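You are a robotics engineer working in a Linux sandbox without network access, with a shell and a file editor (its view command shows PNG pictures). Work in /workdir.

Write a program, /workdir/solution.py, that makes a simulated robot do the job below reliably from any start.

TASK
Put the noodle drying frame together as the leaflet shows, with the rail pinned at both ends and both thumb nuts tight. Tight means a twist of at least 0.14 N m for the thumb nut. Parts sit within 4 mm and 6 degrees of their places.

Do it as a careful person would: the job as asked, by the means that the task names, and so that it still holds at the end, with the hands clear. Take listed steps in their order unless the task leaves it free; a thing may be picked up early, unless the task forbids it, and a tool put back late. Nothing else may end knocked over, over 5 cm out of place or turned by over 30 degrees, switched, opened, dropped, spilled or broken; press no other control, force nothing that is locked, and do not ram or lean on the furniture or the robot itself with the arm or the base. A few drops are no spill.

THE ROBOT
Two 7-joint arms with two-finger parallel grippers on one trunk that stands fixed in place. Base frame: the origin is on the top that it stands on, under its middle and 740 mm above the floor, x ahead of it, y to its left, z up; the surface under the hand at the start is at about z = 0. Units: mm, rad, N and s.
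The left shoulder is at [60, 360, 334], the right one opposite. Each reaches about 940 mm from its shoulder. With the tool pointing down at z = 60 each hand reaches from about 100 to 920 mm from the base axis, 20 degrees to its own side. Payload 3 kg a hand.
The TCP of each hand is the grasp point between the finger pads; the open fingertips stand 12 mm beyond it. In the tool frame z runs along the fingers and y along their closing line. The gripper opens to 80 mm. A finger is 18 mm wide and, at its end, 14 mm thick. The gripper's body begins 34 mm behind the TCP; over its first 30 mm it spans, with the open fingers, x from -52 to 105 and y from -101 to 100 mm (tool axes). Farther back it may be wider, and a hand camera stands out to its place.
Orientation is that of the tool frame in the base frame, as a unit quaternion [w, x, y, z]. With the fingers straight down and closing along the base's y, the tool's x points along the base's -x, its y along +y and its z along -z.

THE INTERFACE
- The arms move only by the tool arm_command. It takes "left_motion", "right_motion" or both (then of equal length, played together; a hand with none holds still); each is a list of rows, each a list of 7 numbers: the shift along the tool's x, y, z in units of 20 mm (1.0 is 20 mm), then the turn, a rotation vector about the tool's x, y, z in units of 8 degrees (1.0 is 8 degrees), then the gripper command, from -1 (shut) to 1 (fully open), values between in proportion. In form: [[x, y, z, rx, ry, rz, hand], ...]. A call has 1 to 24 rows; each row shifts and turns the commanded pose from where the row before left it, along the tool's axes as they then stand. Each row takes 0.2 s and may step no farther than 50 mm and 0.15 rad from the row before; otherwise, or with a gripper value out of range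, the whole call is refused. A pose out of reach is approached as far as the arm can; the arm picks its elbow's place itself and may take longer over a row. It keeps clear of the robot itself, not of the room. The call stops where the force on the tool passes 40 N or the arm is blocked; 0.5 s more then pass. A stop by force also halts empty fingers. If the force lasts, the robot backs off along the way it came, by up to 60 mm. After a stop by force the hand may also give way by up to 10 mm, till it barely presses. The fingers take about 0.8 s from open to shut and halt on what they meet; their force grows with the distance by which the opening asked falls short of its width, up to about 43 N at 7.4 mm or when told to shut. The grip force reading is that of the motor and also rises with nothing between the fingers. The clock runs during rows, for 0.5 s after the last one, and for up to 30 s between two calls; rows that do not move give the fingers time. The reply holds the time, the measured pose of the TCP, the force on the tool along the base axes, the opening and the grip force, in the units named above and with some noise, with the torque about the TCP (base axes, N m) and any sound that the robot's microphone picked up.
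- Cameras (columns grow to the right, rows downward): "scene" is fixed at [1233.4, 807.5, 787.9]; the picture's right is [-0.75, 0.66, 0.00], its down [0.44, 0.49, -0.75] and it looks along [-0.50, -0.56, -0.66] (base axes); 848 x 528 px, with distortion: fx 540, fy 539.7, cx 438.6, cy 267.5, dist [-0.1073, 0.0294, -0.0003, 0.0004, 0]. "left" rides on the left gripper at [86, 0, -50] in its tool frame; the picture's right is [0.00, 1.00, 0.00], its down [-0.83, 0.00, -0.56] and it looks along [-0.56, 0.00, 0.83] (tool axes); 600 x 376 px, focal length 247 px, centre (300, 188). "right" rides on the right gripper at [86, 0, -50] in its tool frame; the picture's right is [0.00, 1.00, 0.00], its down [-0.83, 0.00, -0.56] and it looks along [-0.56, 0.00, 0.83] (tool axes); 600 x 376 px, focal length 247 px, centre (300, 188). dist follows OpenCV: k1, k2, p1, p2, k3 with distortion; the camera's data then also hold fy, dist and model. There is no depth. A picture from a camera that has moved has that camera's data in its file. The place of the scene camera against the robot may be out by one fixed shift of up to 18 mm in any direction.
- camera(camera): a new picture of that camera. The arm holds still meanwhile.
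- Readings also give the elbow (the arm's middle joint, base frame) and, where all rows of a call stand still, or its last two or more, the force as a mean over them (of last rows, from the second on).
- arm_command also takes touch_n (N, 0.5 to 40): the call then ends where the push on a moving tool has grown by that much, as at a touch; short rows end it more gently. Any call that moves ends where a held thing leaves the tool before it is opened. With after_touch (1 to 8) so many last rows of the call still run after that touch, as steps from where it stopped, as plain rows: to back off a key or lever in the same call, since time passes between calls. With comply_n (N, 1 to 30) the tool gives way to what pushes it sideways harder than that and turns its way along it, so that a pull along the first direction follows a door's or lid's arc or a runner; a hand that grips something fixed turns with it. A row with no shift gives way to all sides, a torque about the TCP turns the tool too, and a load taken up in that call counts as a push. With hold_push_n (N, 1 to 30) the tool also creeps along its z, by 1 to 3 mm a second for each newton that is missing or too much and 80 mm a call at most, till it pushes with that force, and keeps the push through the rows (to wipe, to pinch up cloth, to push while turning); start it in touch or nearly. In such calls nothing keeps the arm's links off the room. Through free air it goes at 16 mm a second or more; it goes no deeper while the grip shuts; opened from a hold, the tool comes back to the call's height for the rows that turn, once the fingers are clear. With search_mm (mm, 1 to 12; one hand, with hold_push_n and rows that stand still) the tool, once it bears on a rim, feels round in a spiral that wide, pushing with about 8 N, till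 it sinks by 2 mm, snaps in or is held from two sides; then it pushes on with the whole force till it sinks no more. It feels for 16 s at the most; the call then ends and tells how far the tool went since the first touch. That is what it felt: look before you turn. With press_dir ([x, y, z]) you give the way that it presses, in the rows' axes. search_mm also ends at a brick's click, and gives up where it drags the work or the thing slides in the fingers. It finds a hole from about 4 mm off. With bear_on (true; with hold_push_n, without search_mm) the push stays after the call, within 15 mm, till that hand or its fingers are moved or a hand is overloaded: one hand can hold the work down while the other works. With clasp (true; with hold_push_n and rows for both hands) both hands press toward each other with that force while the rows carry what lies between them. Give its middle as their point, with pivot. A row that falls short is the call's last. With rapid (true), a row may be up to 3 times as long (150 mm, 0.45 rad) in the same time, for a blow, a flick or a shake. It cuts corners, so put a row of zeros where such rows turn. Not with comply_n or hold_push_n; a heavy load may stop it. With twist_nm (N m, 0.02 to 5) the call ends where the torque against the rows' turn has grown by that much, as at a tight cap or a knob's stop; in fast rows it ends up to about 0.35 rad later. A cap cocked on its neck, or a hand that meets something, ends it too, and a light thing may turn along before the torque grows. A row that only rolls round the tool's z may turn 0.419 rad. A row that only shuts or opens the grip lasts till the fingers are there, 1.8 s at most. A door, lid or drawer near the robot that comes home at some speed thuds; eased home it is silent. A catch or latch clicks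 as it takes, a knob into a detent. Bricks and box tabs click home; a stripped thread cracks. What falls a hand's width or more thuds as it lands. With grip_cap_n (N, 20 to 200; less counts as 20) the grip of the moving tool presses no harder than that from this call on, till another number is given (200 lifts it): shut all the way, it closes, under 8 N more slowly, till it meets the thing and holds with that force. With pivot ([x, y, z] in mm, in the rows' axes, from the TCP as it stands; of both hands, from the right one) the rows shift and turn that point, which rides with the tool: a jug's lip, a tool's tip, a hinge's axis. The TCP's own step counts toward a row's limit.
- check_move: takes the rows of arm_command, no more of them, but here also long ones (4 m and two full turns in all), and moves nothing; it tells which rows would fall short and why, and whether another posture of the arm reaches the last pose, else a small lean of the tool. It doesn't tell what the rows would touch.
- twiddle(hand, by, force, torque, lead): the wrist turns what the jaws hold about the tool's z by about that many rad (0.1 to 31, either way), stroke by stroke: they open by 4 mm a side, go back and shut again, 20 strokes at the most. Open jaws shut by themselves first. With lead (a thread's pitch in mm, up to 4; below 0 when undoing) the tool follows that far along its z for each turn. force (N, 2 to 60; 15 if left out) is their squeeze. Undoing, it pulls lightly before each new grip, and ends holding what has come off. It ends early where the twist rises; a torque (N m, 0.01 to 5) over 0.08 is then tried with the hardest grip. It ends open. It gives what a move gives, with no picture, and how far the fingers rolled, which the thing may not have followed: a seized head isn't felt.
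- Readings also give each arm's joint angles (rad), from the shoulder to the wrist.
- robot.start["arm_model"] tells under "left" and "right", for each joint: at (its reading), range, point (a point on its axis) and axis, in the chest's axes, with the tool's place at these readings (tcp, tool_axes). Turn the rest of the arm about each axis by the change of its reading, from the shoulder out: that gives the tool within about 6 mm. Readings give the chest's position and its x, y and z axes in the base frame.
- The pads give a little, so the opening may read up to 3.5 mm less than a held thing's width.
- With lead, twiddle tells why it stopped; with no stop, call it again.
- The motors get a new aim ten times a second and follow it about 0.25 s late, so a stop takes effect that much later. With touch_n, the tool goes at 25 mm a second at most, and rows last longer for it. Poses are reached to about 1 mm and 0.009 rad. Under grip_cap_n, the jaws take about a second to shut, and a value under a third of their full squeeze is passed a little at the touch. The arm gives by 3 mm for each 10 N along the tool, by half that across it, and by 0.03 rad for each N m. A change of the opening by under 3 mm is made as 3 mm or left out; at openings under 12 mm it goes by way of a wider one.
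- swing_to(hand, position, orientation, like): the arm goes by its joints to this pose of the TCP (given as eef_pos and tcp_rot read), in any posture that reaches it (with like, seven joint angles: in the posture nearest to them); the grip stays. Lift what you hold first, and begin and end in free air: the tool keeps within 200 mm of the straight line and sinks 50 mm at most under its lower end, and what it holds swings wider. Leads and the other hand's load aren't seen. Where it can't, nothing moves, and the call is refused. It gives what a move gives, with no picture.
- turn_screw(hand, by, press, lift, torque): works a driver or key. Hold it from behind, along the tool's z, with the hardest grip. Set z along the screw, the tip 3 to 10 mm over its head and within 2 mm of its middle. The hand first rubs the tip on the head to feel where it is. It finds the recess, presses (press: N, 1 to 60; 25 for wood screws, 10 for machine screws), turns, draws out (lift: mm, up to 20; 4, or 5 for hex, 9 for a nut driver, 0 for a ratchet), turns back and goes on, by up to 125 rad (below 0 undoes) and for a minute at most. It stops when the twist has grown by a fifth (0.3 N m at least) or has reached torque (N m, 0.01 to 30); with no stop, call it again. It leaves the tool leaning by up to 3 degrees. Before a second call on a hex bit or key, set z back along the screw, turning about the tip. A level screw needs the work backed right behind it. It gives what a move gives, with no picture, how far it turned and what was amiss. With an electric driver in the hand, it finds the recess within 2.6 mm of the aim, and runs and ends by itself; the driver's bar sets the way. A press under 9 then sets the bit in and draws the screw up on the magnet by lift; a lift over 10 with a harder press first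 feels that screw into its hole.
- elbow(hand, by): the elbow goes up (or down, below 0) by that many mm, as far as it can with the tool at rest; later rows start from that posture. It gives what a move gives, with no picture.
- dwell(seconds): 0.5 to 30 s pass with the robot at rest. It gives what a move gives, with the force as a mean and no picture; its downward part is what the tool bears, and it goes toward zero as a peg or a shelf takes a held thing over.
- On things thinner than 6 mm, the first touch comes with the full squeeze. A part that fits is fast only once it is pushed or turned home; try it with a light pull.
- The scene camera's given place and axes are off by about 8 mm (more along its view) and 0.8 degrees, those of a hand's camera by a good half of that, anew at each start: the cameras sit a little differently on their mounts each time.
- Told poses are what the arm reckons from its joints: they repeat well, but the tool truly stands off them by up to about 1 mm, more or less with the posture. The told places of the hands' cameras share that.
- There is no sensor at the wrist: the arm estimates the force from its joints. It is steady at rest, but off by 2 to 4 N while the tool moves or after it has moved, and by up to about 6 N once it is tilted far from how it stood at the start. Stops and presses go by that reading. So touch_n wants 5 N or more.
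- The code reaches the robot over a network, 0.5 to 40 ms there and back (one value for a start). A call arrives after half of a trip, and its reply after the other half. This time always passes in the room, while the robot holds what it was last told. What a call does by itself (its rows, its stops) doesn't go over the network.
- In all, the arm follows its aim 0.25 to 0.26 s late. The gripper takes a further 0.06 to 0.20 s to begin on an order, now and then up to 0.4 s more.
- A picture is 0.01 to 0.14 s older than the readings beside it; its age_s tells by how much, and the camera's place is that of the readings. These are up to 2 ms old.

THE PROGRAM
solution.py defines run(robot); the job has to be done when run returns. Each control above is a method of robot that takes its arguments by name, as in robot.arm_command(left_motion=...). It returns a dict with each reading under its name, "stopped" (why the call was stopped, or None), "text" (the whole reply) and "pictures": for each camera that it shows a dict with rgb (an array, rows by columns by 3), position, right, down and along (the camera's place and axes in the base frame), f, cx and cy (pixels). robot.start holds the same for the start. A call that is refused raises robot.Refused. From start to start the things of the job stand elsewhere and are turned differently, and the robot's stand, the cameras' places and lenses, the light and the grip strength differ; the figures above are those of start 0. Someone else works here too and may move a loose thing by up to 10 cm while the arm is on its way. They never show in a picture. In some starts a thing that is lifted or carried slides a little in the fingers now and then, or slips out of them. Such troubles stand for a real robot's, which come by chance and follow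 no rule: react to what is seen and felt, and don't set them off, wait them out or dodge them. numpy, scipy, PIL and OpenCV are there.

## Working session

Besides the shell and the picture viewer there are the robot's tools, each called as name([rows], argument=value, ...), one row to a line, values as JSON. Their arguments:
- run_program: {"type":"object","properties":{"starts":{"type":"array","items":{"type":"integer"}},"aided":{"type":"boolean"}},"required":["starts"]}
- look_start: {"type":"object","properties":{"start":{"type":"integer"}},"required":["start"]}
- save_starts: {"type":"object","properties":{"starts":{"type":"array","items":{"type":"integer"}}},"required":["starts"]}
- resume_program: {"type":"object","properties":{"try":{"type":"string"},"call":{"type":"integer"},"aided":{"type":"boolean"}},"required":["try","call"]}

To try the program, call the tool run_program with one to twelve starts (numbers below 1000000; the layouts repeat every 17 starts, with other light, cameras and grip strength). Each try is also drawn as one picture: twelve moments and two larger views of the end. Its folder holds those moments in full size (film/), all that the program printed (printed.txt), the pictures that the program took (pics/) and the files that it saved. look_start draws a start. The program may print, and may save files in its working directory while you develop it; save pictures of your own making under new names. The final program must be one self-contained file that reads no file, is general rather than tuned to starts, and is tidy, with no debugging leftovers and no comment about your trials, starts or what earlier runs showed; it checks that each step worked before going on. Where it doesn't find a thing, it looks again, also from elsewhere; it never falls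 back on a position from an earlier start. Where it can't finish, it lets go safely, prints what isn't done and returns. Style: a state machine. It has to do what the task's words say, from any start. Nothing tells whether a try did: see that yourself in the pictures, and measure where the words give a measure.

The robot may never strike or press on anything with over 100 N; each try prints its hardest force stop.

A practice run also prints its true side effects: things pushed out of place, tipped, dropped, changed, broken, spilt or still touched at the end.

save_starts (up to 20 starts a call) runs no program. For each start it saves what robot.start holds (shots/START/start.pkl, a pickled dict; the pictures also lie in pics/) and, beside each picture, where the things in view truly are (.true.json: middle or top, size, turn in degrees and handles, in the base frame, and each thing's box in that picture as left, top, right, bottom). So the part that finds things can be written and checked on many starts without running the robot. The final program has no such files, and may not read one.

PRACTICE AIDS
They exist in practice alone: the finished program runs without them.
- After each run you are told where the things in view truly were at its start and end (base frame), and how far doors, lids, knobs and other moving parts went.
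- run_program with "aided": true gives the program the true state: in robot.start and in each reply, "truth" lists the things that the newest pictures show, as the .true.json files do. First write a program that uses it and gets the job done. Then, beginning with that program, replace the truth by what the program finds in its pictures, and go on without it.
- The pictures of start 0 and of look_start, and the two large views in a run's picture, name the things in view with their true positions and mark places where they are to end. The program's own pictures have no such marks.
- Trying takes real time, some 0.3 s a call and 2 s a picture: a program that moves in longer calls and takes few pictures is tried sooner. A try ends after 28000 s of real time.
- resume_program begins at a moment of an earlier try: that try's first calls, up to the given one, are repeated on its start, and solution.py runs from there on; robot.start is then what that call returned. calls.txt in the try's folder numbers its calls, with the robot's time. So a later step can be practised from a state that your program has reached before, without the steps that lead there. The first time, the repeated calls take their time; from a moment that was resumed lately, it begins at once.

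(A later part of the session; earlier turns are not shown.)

run_program(starts=[100,104,80,86,89,84,110,113], aided=true)

```text
start 100: the program ran to its end; ended at 736 s after 319 calls; force stops 0; side effects: none; picture: runs/042_start100/film.png
truly, at the start (base frame, mm): frame plank middle [567.0, 77.0, 14.0], turned 83.0 degrees; frame upright middle [690.0, 277.0, 8.0], turned 5.0 degrees; notched arm middle [714.0, 439.0, 11.0], turned 88.0 degrees; locking pin middle [801.0, 123.0, 26.0], turned 63.0 degrees; frame upright middle [742.0, 365.0, 8.0], turned 5.0 degrees; notched arm middle [754.0, 504.0, 11.0], turned 99.0 degrees; locking pin middle [832.0, 279.0, 24.0], turned -2.0 degrees; frame rail middle [724.0, 66.0, 10.0], turned 90.0 degrees; drying rod middle [694.0, -350.0, 16.0], turned 177.0 degrees; drying rod middle [696.0, -310.0, 16.0], turned 177.0 degrees; drying rod middle [698.0, -266.0, 16.0], turned 177.0 degrees; drying rod middle [701.0, -224.0, 16.0], turned 177.0 degrees; drying rod middle [703.0, -182.0, 16.0], turned 177.0 degrees; drying rod middle [706.0, -140.0, 16.0], turned 177.0 degrees; thumb nut middle [827.0, -57.0, 8.0], turned -59.0 degrees; thumb nut middle [773.0, -54.0, 8.0], turned -119.0 degrees
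truly, at the end (base frame, mm): frame plank middle [568.0, 77.0, 14.0], turned 83.0 degrees; frame upright middle [439.0, 478.0, 8.0], turned 46.0 degrees; notched arm middle [714.0, 439.0, 11.0], turned 88.0 degrees; locking pin middle [801.0, 123.0, 26.0], turned 63.0 degrees; frame upright middle [583.0, 191.0, 118.0], turned -97.0 degrees; notched arm middle [754.0, 504.0, 11.0], turned 99.0 degrees; locking pin middle [832.0, 279.0, 24.0], turned -2.0 degrees; frame rail middle [724.0, 66.0, 10.0], turned 90.0 degrees; drying rod middle [694.0, -350.0, 16.0], turned 177.0 degrees; drying rod middle [696.0, -310.0, 16.0], turned 177.0 degrees; drying rod middle [698.0, -266.0, 16.0], turned 177.0 degrees; drying rod middle [701.0, -224.0, 16.0], turned 177.0 degrees; drying rod middle [703.0, -182.0, 16.0], turned 177.0 degrees; drying rod middle [706.0, -140.0, 16.0], turned 177.0 degrees; thumb nut middle [697.0, -454.0, 8.0], turned -103.0 degrees; thumb nut middle [552.0, -454.0, 8.0], turned -166.0 degrees
Trouble: something has been moved.
Trouble: the upright cannot be brought to its place as it is held.
Trouble: the fingers missed the upright.
Trouble: the fingers missed the upright.
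Trouble: the fingers missed the upright.
Trouble: the fingers missed the upright.
Trouble: the fingers missed the upright.
Trouble: the fingers missed the upright.
Trouble: the fingers missed the upright.
Trouble: the fingers missed the upright.
Not done: upright, rail, pin, pin, arm, arm, nut, nut, rod, rod, rod, rod, rod, rod

start 104: the program ran to its end; ended at 383 s after 267 calls; force stops 0; side effects: none; picture: runs/042_start104/film.png
truly, at the start (base frame, mm): frame plank middle [645.0, 156.0, 14.0], turned 82.0 degrees; frame upright middle [691.0, 377.0, 8.0], turned 0.0 degrees; notched arm middle [739.0, 521.0, 11.0], turned -87.0 degrees; locking pin middle [817.0, 202.0, 26.0], turned 90.0 degrees; frame upright middle [690.0, 448.0, 8.0], turned 3.0 degrees; notched arm middle [617.0, 631.0, 11.0], turned 87.0 degrees; locking pin middle [850.0, 311.0, 24.0], turned 171.0 degrees; frame rail middle [762.0, 149.0, 10.0], turned 87.0 degrees; drying rod middle [691.0, -308.0, 16.0], turned 175.0 degrees; drying rod middle [694.0, -268.0, 16.0], turned 175.0 degrees; drying rod middle [699.0, -224.0, 16.0], turned 175.0 degrees; drying rod middle [703.0, -183.0, 16.0], turned 175.0 degrees; drying rod middle [707.0, -141.0, 16.0], turned 175.0 degrees; drying rod middle [711.0, -99.0, 16.0], turned 175.0 degrees; thumb nut middle [747.0, -43.0, 8.0], turned -110.0 degrees; thumb nut middle [833.0, 67.0, 8.0], turned -143.0 degrees
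truly, at the end (base frame, mm): frame plank middle [645.0, 156.0, 14.0], turned 82.0 degrees; frame upright middle [630.0, 42.0, 118.0], turned -98.0 degrees; notched arm middle [739.0, 521.0, 11.0], turned -87.0 degrees; locking pin middle [817.0, 202.0, 26.0], turned 90.0 degrees; frame upright middle [660.0, 270.0, 118.0], turned -98.0 degrees; notched arm middle [617.0, 631.0, 11.0], turned 87.0 degrees; locking pin middle [850.0, 311.0, 24.0], turned 171.0 degrees; frame rail middle [645.0, 156.0, 97.0], turned 82.0 degrees; drying rod middle [691.0, -308.0, 16.0], turned 175.0 degrees; drying rod middle [694.0, -268.0, 16.0], turned 175.0 degrees; drying rod middle [699.0, -224.0, 16.0], turned 175.0 degrees; drying rod middle [703.0, -183.0, 16.0], turned 175.0 degrees; drying rod middle [707.0, -141.0, 16.0], turned 175.0 degrees; drying rod middle [711.0, -99.0, 16.0], turned 175.0 degrees; thumb nut middle [480.0, -166.0, 8.0], turned -95.0 degrees; thumb nut middle [553.0, 553.0, 8.0], turned -23.0 degrees
Not done: pin, pin, arm, arm, nut, nut, rod, rod, rod, rod, rod, rod

start 80: the program ran to its end; ended at 313 s after 231 calls; force stops 0; side effects: none; picture: runs/042_start80/film.png
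truly, at the start (base frame, mm): frame plank middle [573.0, 166.0, 14.0], turned -102.0 degrees; frame upright middle [693.0, 375.0, 8.0], turned 9.0 degrees; notched arm middle [702.0, 519.0, 11.0], turned 88.0 degrees; locking pin middle [777.0, 228.0, 24.0], turned -174.0 degrees; frame upright middle [690.0, 448.0, 8.0], turned 3.0 degrees; notched arm middle [701.0, 713.0, 11.0], turned 139.0 degrees; locking pin middle [856.0, 272.0, 26.0], turned -103.0 degrees; frame rail middle [712.0, 152.0, 10.0], turned 98.0 degrees; drying rod middle [711.0, -284.0, 16.0], turned -161.0 degrees; drying rod middle [698.0, -247.0, 16.0], turned -161.0 degrees; drying rod middle [683.0, -205.0, 16.0], turned -161.0 degrees; drying rod middle [670.0, -165.0, 16.0], turned -161.0 degrees; drying rod middle [656.0, -125.0, 16.0], turned -161.0 degrees; drying rod middle [643.0, -86.0, 16.0], turned -161.0 degrees; thumb nut middle [825.0, 0.0, 8.0], turned -94.0 degrees; thumb nut middle [778.0, 141.0, 8.0], turned -17.0 degrees
truly, at the end (base frame, mm): frame plank middle [574.0, 165.0, 14.0], turned -102.0 degrees; frame upright middle [551.0, 52.0, 118.0], turned -102.0 degrees; notched arm middle [702.0, 519.0, 11.0], turned 88.0 degrees; locking pin middle [777.0, 228.0, 24.0], turned -174.0 degrees; frame upright middle [598.0, 278.0, 118.0], turned -101.0 degrees; notched arm middle [701.0, 713.0, 11.0], turned 139.0 degrees; locking pin middle [856.0, 272.0, 26.0], turned -103.0 degrees; frame rail middle [575.0, 166.0, 97.0], turned 79.0 degrees; drying rod middle [711.0, -284.0, 16.0], turned -161.0 degrees; drying rod middle [698.0, -247.0, 16.0], turned -161.0 degrees; drying rod middle [683.0, -205.0, 16.0], turned -161.0 degrees; drying rod middle [670.0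, -165.0, 16.0], turned -161.0 degrees; drying rod middle [656.0, -125.0, 16.0], turned -161.0 degrees; drying rod middle [643.0, -86.0, 16.0], turned -161.0 degrees; thumb nut middle [825.0, 0.0, 8.0], turned -94.0 degrees; thumb nut middle [517.0, 662.0, 8.0], turned 43.0 degrees
Not done: pin, pin, arm, arm, nut, nut, rod, rod, rod, rod, rod, rod

start 86: the program ran to its end; ended at 429 s after 280 calls; force stops 0; side effects: none; picture: runs/042_start86/film.png
truly, at the start (base frame, mm): frame plank middle [630.0, 128.0, 14.0], turned 84.0 degrees; frame upright middle [630.0, 364.0, 8.0], turned -6.0 degrees; notched arm middle [683.0, 531.0, 11.0], turned 98.0 degrees; locking pin middle [844.0, 123.0, 24.0], turned -23.0 degrees; frame upright middle [736.0, 450.0, 8.0], turned 1.0 degrees; notched arm middle [718.0, 643.0, 11.0], turned -103.0 degrees; locking pin middle [831.0, 294.0, 24.0], turned -75.0 degrees; frame rail middle [751.0, 101.0, 10.0], turned 87.0 degrees; drying rod middle [587.0, -319.0, 16.0], turned 179.0 degrees; drying rod middle [588.0, -279.0, 16.0], turned 179.0 degrees; drying rod middle [589.0, -235.0, 16.0], turned 179.0 degrees; drying rod middle [590.0, -193.0, 16.0], turned 179.0 degrees; drying rod middle [591.0, -151.0, 16.0], turned 179.0 degrees; drying rod middle [592.0, -109.0, 16.0], turned 179.0 degrees; thumb nut middle [836.0, -82.0, 8.0], turned 78.0 degrees; thumb nut middle [801.0, 71.0, 8.0], turned -14.0 degrees
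truly, at the end (base frame, mm): frame plank middle [632.0, 128.0, 14.0], turned 84.0 degrees; frame upright middle [643.0, 243.0, 118.0], turned -96.0 degrees; notched arm middle [683.0, 531.0, 11.0], turned 98.0 degrees; locking pin middle [480.0, 518.0, 24.0], turned 85.0 degrees; frame upright middle [620.0, 14.0, 118.0], turned -96.0 degrees; notched arm middle [718.0, 643.0, 11.0], turned -103.0 degrees; locking pin middle [831.0, 294.0, 24.0], turned -75.0 degrees; frame rail middle [631.0, 129.0, 97.0], turned 84.0 degrees; drying rod middle [587.0, -319.0, 16.0], turned 179.0 degrees; drying rod middle [588.0, -279.0, 16.0], turned 179.0 degrees; drying rod middle [589.0, -235.0, 16.0], turned 179.0 degrees; drying rod middle [590.0, -193.0, 16.0], turned 179.0 degrees; drying rod middle [591.0, -151.0, 16.0], turned 179.0 degrees; drying rod middle [592.0, -109.0, 16.0], turned 179.0 degrees; thumb nut middle [589.0, -382.0, 8.0], turned 48.0 degrees; thumb nut middle [480.0, 626.0, 8.0], turned 91.0 degrees
Not done: pin, pin, arm, arm, nut, nut, rod, rod, rod, rod, rod, rod

start 89: the program ran to its end; ended at 511 s after 336 calls; force stops 0; side effects: none; picture: runs/042_start89/film.png
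truly, at the start (base frame, mm): frame plank middle [385.0, -127.0, 14.0], turned -84.0 degrees; frame upright middle [439.0, 116.0, 8.0], turned 13.0 degrees; notched arm middle [420.0, 272.0, 11.0], turned 90.0 degrees; locking pin middle [519.0, 45.0, 24.0], turned -21.0 degrees; frame upright middle [447.0, 207.0, 8.0], turned 6.0 degrees; notched arm middle [288.0, 415.0, 11.0], turned 105.0 degrees; locking pin middle [598.0, 114.0, 24.0], turned -104.0 degrees; frame rail middle [502.0, -160.0, 10.0], turned 90.0 degrees; drying rod middle [425.0, -568.0, 16.0], turned -179.0 degrees; drying rod middle [424.0, -529.0, 16.0], turned -179.0 degrees; drying rod middle [423.0, -485.0, 16.0], turned -179.0 degrees; drying rod middle [422.0, -443.0, 16.0], turned -179.0 degrees; drying rod middle [421.0, -401.0, 16.0], turned -179.0 degrees; drying rod middle [420.0, -359.0, 16.0], turned -179.0 degrees; thumb nut middle [583.0, -216.0, 8.0], turned 2.0 degrees; thumb nut middle [584.0, -148.0, 8.0], turned -72.0 degrees
truly, at the end (base frame, mm): frame plank middle [385.0, -127.0, 14.0], turned -84.0 degrees; frame upright middle [372.0, -13.0, 118.0], turned -84.0 degrees; notched arm middle [420.0, 272.0, 11.0], turned 90.0 degrees; locking pin middle [519.0, 45.0, 24.0], turned -21.0 degrees; frame upright middle [397.0, -242.0, 118.0], turned -84.0 degrees; notched arm middle [479.0, 447.0, 11.0], turned 45.0 degrees; locking pin middle [598.0, 114.0, 24.0], turned -104.0 degrees; frame rail middle [384.0, -127.0, 97.0], turned -84.0 degrees; drying rod middle [425.0, -568.0, 16.0], turned -179.0 degrees; drying rod middle [424.0, -529.0, 16.0], turned -179.0 degrees; drying rod middle [423.0, -485.0, 16.0], turned -179.0 degrees; drying rod middle [422.0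, -443.0, 16.0], turned -179.0 degrees; drying rod middle [421.0, -401.0, 16.0], turned -179.0 degrees; drying rod middle [420.0, -359.0, 16.0], turned -179.0 degrees; thumb nut middle [553.0, -669.0, 8.0], turned -53.0 degrees; thumb nut middle [408.0, -670.0, 8.0], turned -147.0 degrees
Not done: pin, pin, arm, arm, nut, nut, rod, rod, rod, rod, rod, rod

start 84: the program ran to its end; ended at 403 s after 264 calls; force stops 0; side effects: none; picture: runs/042_start84/film.png
truly, at the start (base frame, mm): frame plank middle [597.0, 170.0, 14.0], turned 77.0 degrees; frame upright middle [739.0, 376.0, 8.0], turned 6.0 degrees; notched arm middle [730.0, 539.0, 11.0], turned 92.0 degrees; locking pin middle [787.0, 90.0, 24.0], turned -112.0 degrees; frame upright middle [675.0, 454.0, 8.0], turned 5.0 degrees; notched arm middle [742.0, 645.0, 11.0], turned 120.0 degrees; locking pin middle [803.0, 301.0, 24.0], turned 145.0 degrees; frame rail middle [750.0, 150.0, 10.0], turned 90.0 degrees; drying rod middle [649.0, -326.0, 16.0], turned 178.0 degrees; drying rod middle [650.0, -286.0, 16.0], turned 178.0 degrees; drying rod middle [652.0, -242.0, 16.0], turned 178.0 degrees; drying rod middle [653.0, -200.0, 16.0], turned 178.0 degrees; drying rod middle [655.0, -158.0, 16.0], turned 178.0 degrees; drying rod middle [656.0, -116.0, 16.0], turned 178.0 degrees; thumb nut middle [723.0, -43.0, 8.0], turned -82.0 degrees; thumb nut middle [836.0, 60.0, 8.0], turned 5.0 degrees
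truly, at the end (base frame, mm): frame plank middle [598.0, 170.0, 14.0], turned 77.0 degrees; frame upright middle [572.0, 59.0, 118.0], turned -103.0 degrees; notched arm middle [730.0, 539.0, 11.0], turned 92.0 degrees; locking pin middle [787.0, 90.0, 24.0], turned -112.0 degrees; frame upright middle [625.0, 283.0, 118.0], turned -103.0 degrees; notched arm middle [742.0, 645.0, 11.0], turned 120.0 degrees; locking pin middle [803.0, 301.0, 24.0], turned 145.0 degrees; frame rail middle [598.0, 171.0, 97.0], turned 77.0 degrees; drying rod middle [649.0, -326.0, 16.0], turned 178.0 degrees; drying rod middle [650.0, -286.0, 16.0], turned 178.0 degrees; drying rod middle [652.0, -242.0, 16.0], turned 178.0 degrees; drying rod middle [653.0, -200.0, 16.0], turned 178.0 degrees; drying rod middle [655.0, -158.0, 16.0], turned 178.0 degrees; drying rod middle [656.0, -116.0, 16.0], turned 178.0 degrees; thumb nut middle [553.0, -57.0, 8.0], turned -78.0 degrees; thumb nut middle [516.0, 624.0, 8.0], turned 66.0 degrees
Trouble: something has been moved.
Not done: pin, pin, arm, arm, nut, nut, rod, rod, rod, rod, rod, rod

start 110: the program ran to its end; ended at 372 s after 265 calls; force stops 0; side effects: none; picture: runs/042_start110/film.png
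truly, at the start (base frame, mm): frame plank middle [623.0, 222.0, 14.0], turned 98.0 degrees; frame upright middle [690.0, 470.0, 8.0], turned 3.0 degrees; notched arm middle [649.0, 626.0, 11.0], turned 88.0 degrees; locking pin middle [832.0, 237.0, 24.0], turned 133.0 degrees; frame upright middle [711.0, 539.0, 8.0], turned 3.0 degrees; notched arm middle [619.0, 743.0, 11.0], turned -86.0 degrees; locking pin middle [858.0, 438.0, 24.0], turned 147.0 degrees; frame rail middle [745.0, 251.0, 10.0], turned 92.0 degrees; drying rod middle [714.0, -210.0, 16.0], turned -167.0 degrees; drying rod middle [705.0, -171.0, 16.0], turned -167.0 degrees; drying rod middle [696.0, -128.0, 16.0], turned -167.0 degrees; drying rod middle [686.0, -87.0, 16.0], turned -167.0 degrees; drying rod middle [677.0, -46.0, 16.0], turned -167.0 degrees; drying rod middle [668.0, -5.0, 16.0], turned -167.0 degrees; thumb nut middle [820.0, 77.0, 8.0], turned -46.0 degrees; thumb nut middle [860.0, 169.0, 8.0], turned -103.0 degrees
truly, at the end (base frame, mm): frame plank middle [623.0, 222.0, 14.0], turned 98.0 degrees; frame upright middle [607.0, 336.0, 118.0], turned -82.0 degrees; notched arm middle [649.0, 626.0, 11.0], turned 88.0 degrees; locking pin middle [832.0, 237.0, 24.0], turned 133.0 degrees; frame upright middle [639.0, 108.0, 118.0], turned -82.0 degrees; notched arm middle [619.0, 743.0, 11.0], turned -86.0 degrees; locking pin middle [858.0, 438.0, 24.0], turned 147.0 degrees; frame rail middle [623.0, 222.0, 97.0], turned 98.0 degrees; drying rod middle [714.0, -210.0, 16.0], turned -167.0 degrees; drying rod middle [705.0, -171.0, 16.0], turned -167.0 degrees; drying rod middle [696.0, -128.0, 16.0], turned -167.0 degrees; drying rod middle [686.0, -87.0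, 16.0], turned -167.0 degrees; drying rod middle [677.0, -46.0, 16.0], turned -167.0 degrees; drying rod middle [668.0, -5.0, 16.0], turned -167.0 degrees; thumb nut middle [373.0, 733.0, 8.0], turned 75.0 degrees; thumb nut middle [444.0, 626.0, 8.0], turned -152.0 degrees
Not done: pin, pin, arm, arm, nut, nut, rod, rod, rod, rod, rod, rod

start 113: the program ran to its end; ended at 453 s after 290 calls; force stops 0; side effects: none; picture: runs/042_start113/film.png
truly, at the start (base frame, mm): frame plank middle [647.0, 83.0, 14.0], turned -86.0 degrees; frame upright middle [642.0, 308.0, 8.0], turned 0.0 degrees; notched arm middle [753.0, 458.0, 11.0], turned -89.0 degrees; locking pin middle [849.0, 233.0, 26.0], turned 106.0 degrees; frame upright middle [757.0, 394.0, 8.0], turned 3.0 degrees; notched arm middle [669.0, 616.0, 11.0], turned 43.0 degrees; locking pin middle [787.0, 290.0, 24.0], turned -64.0 degrees; frame rail middle [750.0, 100.0, 10.0], turned 90.0 degrees; drying rod middle [718.0, -365.0, 16.0], turned -168.0 degrees; drying rod middle [709.0, -326.0, 16.0], turned -168.0 degrees; drying rod middle [700.0, -283.0, 16.0], turned -168.0 degrees; drying rod middle [691.0, -242.0, 16.0], turned -168.0 degrees; drying rod middle [682.0, -201.0, 16.0], turned -168.0 degrees; drying rod middle [673.0, -160.0, 16.0], turned -168.0 degrees; thumb nut middle [840.0, -12.0, 8.0], turned 130.0 degrees; thumb nut middle [792.0, 96.0, 8.0], turned 104.0 degrees
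truly, at the end (base frame, mm): frame plank middle [648.0, 84.0, 14.0], turned -86.0 degrees; frame upright middle [640.0, 198.0, 118.0], turned -86.0 degrees; notched arm middle [753.0, 458.0, 11.0], turned -89.0 degrees; locking pin middle [516.0, -127.0, 24.0], turned 31.0 degrees; frame upright middle [657.0, -31.0, 118.0], turned 94.0 degrees; notched arm middle [669.0, 616.0, 11.0], turned 43.0 degrees; locking pin middle [787.0, 290.0, 24.0], turned -64.0 degrees; frame rail middle [649.0, 84.0, 97.0], turned 94.0 degrees; drying rod middle [718.0, -365.0, 16.0], turned -168.0 degrees; drying rod middle [709.0, -326.0, 16.0], turned -168.0 degrees; drying rod middle [700.0, -283.0, 16.0], turned -168.0 degrees; drying rod middle [691.0, -242.0, 16.0], turned -168.0 degrees; drying rod middle [682.0, -201.0, 16.0], turned -168.0 degrees; drying rod middle [673.0, -160.0, 16.0], turned -168.0 degrees; thumb nut middle [552.0, 553.0, 8.0], turned -69.0 degrees; thumb nut middle [553.0, 445.0, 8.0], turned 138.0 degrees
Not done: pin, pin, arm, arm, nut, nut, rod, rod, rod, rod, rod, rod
```

```bash
cd /workdir; grep -v "camera\|swing\|SWING" runs/042_start100/log.txt | awk '/PLAN upright/{n++} n>=2' | head -90 | cut -c1-200; grep -h "across" runs/042*/log.txt | head -40; grep -c "look tip" runs/042*/log.txt
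```

```text
PLAN upright left 0.18 [832.35 369.3    8.03] [  -8.82   -0.     55.   -147.44   -0.01 -103.24] False cpu 108.3
STATE pick
   = v030l
   = v031s
#119 t=246.7 arm_c l [775.6, 366.5, 62.4] F[1.0, -0.6, -1.3] gap 60.1 {'rows': 4} 
#120 t=249.4 arm_c l [775.9, 366.3, 17.8] F[1.1, 2.3, -0.5] gap 60.1 {'touch_n': 15, 'rows': 11} 
#121 t=251.1 arm_c l [775.9, 366.3, 17.7] F[1.5, 2.3, -0.1] gap 45.8 {'rows': 2} 
#122 t=252.4 arm_c l [775.5, 366.7, 71.8] F[0.0, 1.9, 0.6] gap 45.8 {'rows': 4} 
STATE join
   = v032l
  grip upright 1.0 95
   = v033l
SLID [-49.28   0.26  26.57  -0.2  109.57  -0.07] [-54.53   0.36  28.71  -0.11 108.74  -0.09] 0.3126911750435718 0.9256407781467809
  fit plank 1.00/33 upright 0.94/98
  aim inhand [-54.58   0.36  28.73  -0.1  108.74  -0.09] host [567.02  77.58   0.    -0.     0.    82.78]
#128 t=259.0 arm_c l [597.2, 185.1, 121.5] F[-0.4, 1.8, 2.6] gap 45.8 {'rows': 8} 
  over [-3.6 -4.6 33. ] [-0.4  1.8  2.6]
#129 t=264.3 arm_c l [584.7, 200.7, 107.6] F[-1.1, -0.9, 2.2] gap 45.8 {'touch_n': 12, 'rows': 24} 
#130 t=265.2 arm_c l [584.6, 200.6, 105.4] F[0.3, -0.9, 2.1] gap 45.8 {'touch_n': 12, 'rows': 2} 
entered upright False [-1.4 -1.3 16.5] [ 0.3 -0.9  2.1]
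#131 t=266.8 arm_c l [584.2, 201.5, 89.5] F[0.1, 0.2, 8.1] gap 45.8 {'touch_n': 10, 'rows': 5} 
home [-0.8 -1.   0.6] [0.1 0.2 8.1]
#132 t=268.3 arm_c l [584.3, 201.4, 89.5] F[0.7, 0.1, 4.1] gap 55.9 {'rows': 2} 
#133 t=269.9 arm_c l [588.8, 239.2, 100.8] F[0.0, 0.9, 5.5] gap 55.9 {'rows': 5} 
#134 t=271.2 arm_c l [588.8, 239.1, 100.8] F[0.0, 0.9, 5.6] gap 79.8 {'rows': 2} 
   = v034l
   = v035s
  fit plank 0.99/246 upright 0.90/167
seated upright [-0.42  0.14 -0.28  0.05 -0.2  -0.23] host [567.39  77.48  -0.28   0.01  -0.01  82.54]
STATE choose
CHECKPOINT 01 call 136 cpu 109.6
PLAN upright left 4.19 [724.38 310.85   8.01] [  -8.85   -0.     55.   -103.24   -0.   -147.45] [ 468.1 -285.9    8. ] cpu 138.6
STATE pick
   = v036l
   = v037s
#144 t=309.1 arm_c l [669.4, 308.6, 62.7] F[0.5, -0.6, 1.7] gap 59.8 {'rows': 4} 
#145 t=311.9 arm_c l [669.4, 308.9, 18.1] F[-1.3, 0.7, -0.4] gap 59.8 {'touch_n': 15, 'rows': 11} 
#146 t=313.7 arm_c l [669.4, 308.8, 18.1] F[-1.1, 0.4, 1.5] gap 45.8 {'rows': 2} 
#147 t=315.0 arm_c l [669.7, 308.6, 72.9] F[0.6, -0.3, -1.0] gap 45.8 {'rows': 4} 
STATE relay
TROUBLE the upright cannot be brought to its place as it is held
STATE recover
#148 t=316.6 dwell r [330.3, -720.1, 380.2] F[-0.8, -0.9, 0.9] gap 79.4 {'seconds': 1} 
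STATE inspect
   = v038l
   = v039l
   = v040s
  fit plank 0.99/154 upright 0.90/127
  skew [np.float64(-0.17)]
  inspect upright [ 0.05  0.03  0.02 -0.03 -0.12 -0.17] 0.9 115 [0.98 0.93]
STATE choose
STATE put_aside
   = v041l
  grip upright 0.93 118
#162 t=336.4 arm_c l [464.8, 502.1, 18.2] F[-0.4, 1.0, 0.7] gap 45.8 {'touch_n': 7, 'rows': 14} STOP the force on the tool changed by a
#163 t=337.5 arm_c l [464.8, 502.1, 18.1] F[-0.3, 1.0, 1.7] gap 57.8 {'rows': 2} 
#164 t=339.1 arm_c l [474.1, 511.3, 55.8] F[0.9, 0.6, 1.5] gap 57.8 {'rows': 5} 
#165 t=340.2 arm_c l [474.1, 511.3, 55.7] F[0.9, 0.6, 1.5] gap 79.8 {'rows': 2} 
   = v042l
   = v043s
STATE choose
PLAN upright left 4.9 [504.1 542.1   8. ] [ -9.48   0.   -35.    76.07   0.   163.14] [ 468.1 -177.9    8. ] cpu 165.3
STATE pick
   = v044l
   = v045s
#172 t=368.4 arm_c l [528.9, 566.6, 64.2] F[-0.1, -0.2, 2.8] gap 59.8 {'rows': 4} 
#173 t=371.2 arm_c l [528.7, 567.0, 19.9] F[0.3, 1.0, 2.8] gap 59.8 {'touch_n': 15, 'rows': 11} 
#174 t=372.5 arm_c l [528.8, 567.0, 20.0] F[0.6, 1.0, 2.8] gap 29.2 {'rows': 2} 
#175 t=373.8 arm_c l [528.8, 567.0, 19.9] F[0.4, 0.9, 2.8] gap 60.1 {'rows': 2} 
TROUBLE the fingers missed the upright
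STATE recover
#176 t=375.4 dwell r [330.0, -720.2, 380.0] F[0.6, 0.4, 0.9] gap 79.4 {'seconds': 1} 
#177 t=377.7 arm_c l [547.0, 585.6, 50.6] F[-2.2, 1.3, 2.6] gap 60.1 {'touch_n': 20, 'rows': 5} 
STATE inspect
#181 t=382.8 arm_c l [536.9, -27.5, 372.6] F[0.7, 0.7, 0.7] gap 80.0 {'rows': 2} 
   = v046l
   = v047l
   = v048s
  fit plank 1.00/259 upright 0.89/168
  skew [np.float64(0.02)]
  inspect upright [ 0.07  0.02  0.02 -0.05 -0.12  0.02] 0.89 151 [0.97 0.98]
STATE choose
PLAN upright left 4.93 [504.07 542.31   9.63] [  -8.98   -0.    -35.    -76.04   -0.   -163.15] [ 468.1 -177.9    8. ] cpu 192.8
STATE pick
   = v049l
   = v050s
#191 t=418.2 arm_c l [528.4, 567.8, 63.6] F[-0.8, 0.2, 2.9] gap 60.1 {'rows': 4} 
#192 t=420.9 arm_c l [528.9, 567.7, 19.3] F[-0.6, 0.0, 2.9] gap 60.1 {'touch_n': 15, 'rows': 11} 
#193 t=422.3 arm_c l [528.9, 567.8, 19.3] F[-0.5, -0.1, 3.0] gap 29.4 {'rows': 2} 
#194 t=423.6 arm_c l [528.9, 567.8, 19.3] F[-0.6, 0.1, 2.8] gap 60.3 {'rows': 2} 
  across [-0.85 -0.37 -0.37] [-0.08  0.64 -0.77]
  across [-0.08  0.64 -0.77] [-0.06 -0.25 -0.97]
  across [-0.46 -0.62 -0.63] [-0.09  0.64 -0.77]
  across [-0.85 -0.37 -0.37] [ 0.04  0.26 -0.97]
  across [ 0.04  0.26 -0.97] [ 0.03  0.25 -0.97]
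  across [-0.46 -0.62 -0.63] [-0.03 -0.26 -0.97]
  across [-0.04 -0.26 -0.97] [ 0.09  0.64 -0.76]
  across [ 0.09  0.64 -0.77] [-0.03 -0.26 -0.97]
  across [-0.85  0.37 -0.37] [-0.02 -0.26 -0.97]
  across [-0.47 -0.63 -0.63] [ 0.02  0.26 -0.97]
  across [-0.85 -0.37 -0.37] [-0.13  0.63 -0.76]
  across [-0.14  0.63 -0.76] [-0.09 -0.64 -0.77]
  across [-0.47 -0.62 -0.63] [-0.04 -0.26 -0.97]
  across [-0.85 -0.37 -0.37] [ 0.03  0.26 -0.97]
  across [-0.47 -0.62 -0.63] [ 0.03  0.26 -0.97]
  across [-0.9  -0.4  -0.19] [-0.07  0.64 -0.77]
  across [-0.06  0.64 -0.77] [-0.16 -0.62 -0.77]
  across [-0.17 -0.8  -0.57] [-0.07  0.64 -0.77]
  across [-0.85  0.37 -0.37] [ 0.24  0.1  -0.97]
  across [-0.25  0.92 -0.3 ] [-0.03 -0.26 -0.97]
  across [-0.03 -0.25 -0.97] [ 0.03  0.26 -0.97]
  across [ 0.03  0.26 -0.97] [-0.03 -0.26 -0.97]
  across [-0.03 -0.26 -0.97] [ 0.03  0.26 -0.97]
runs/042_start100/log.txt:0
runs/042_start104/log.txt:11
runs/042_start110/log.txt:13
runs/042_start113/log.txt:10
runs/042_start80/log.txt:11
runs/042_start84/log.txt:10
runs/042_start86/log.txt:11
runs/042_start89/log.txt:13
```

```bash
cd /workdir && wc -l src/*
```

```text
   179 src/a_geometry.py
   271 src/b_shapes.py
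   230 src/c_fitting.py
   277 src/d_finding.py
   241 src/e_arm.py
   118 src/f_hands.py
   283 src/g_cell.py
   436 src/h_picking.py
   494 src/i_joining.py
   147 src/j_job.py
  2676 total
```

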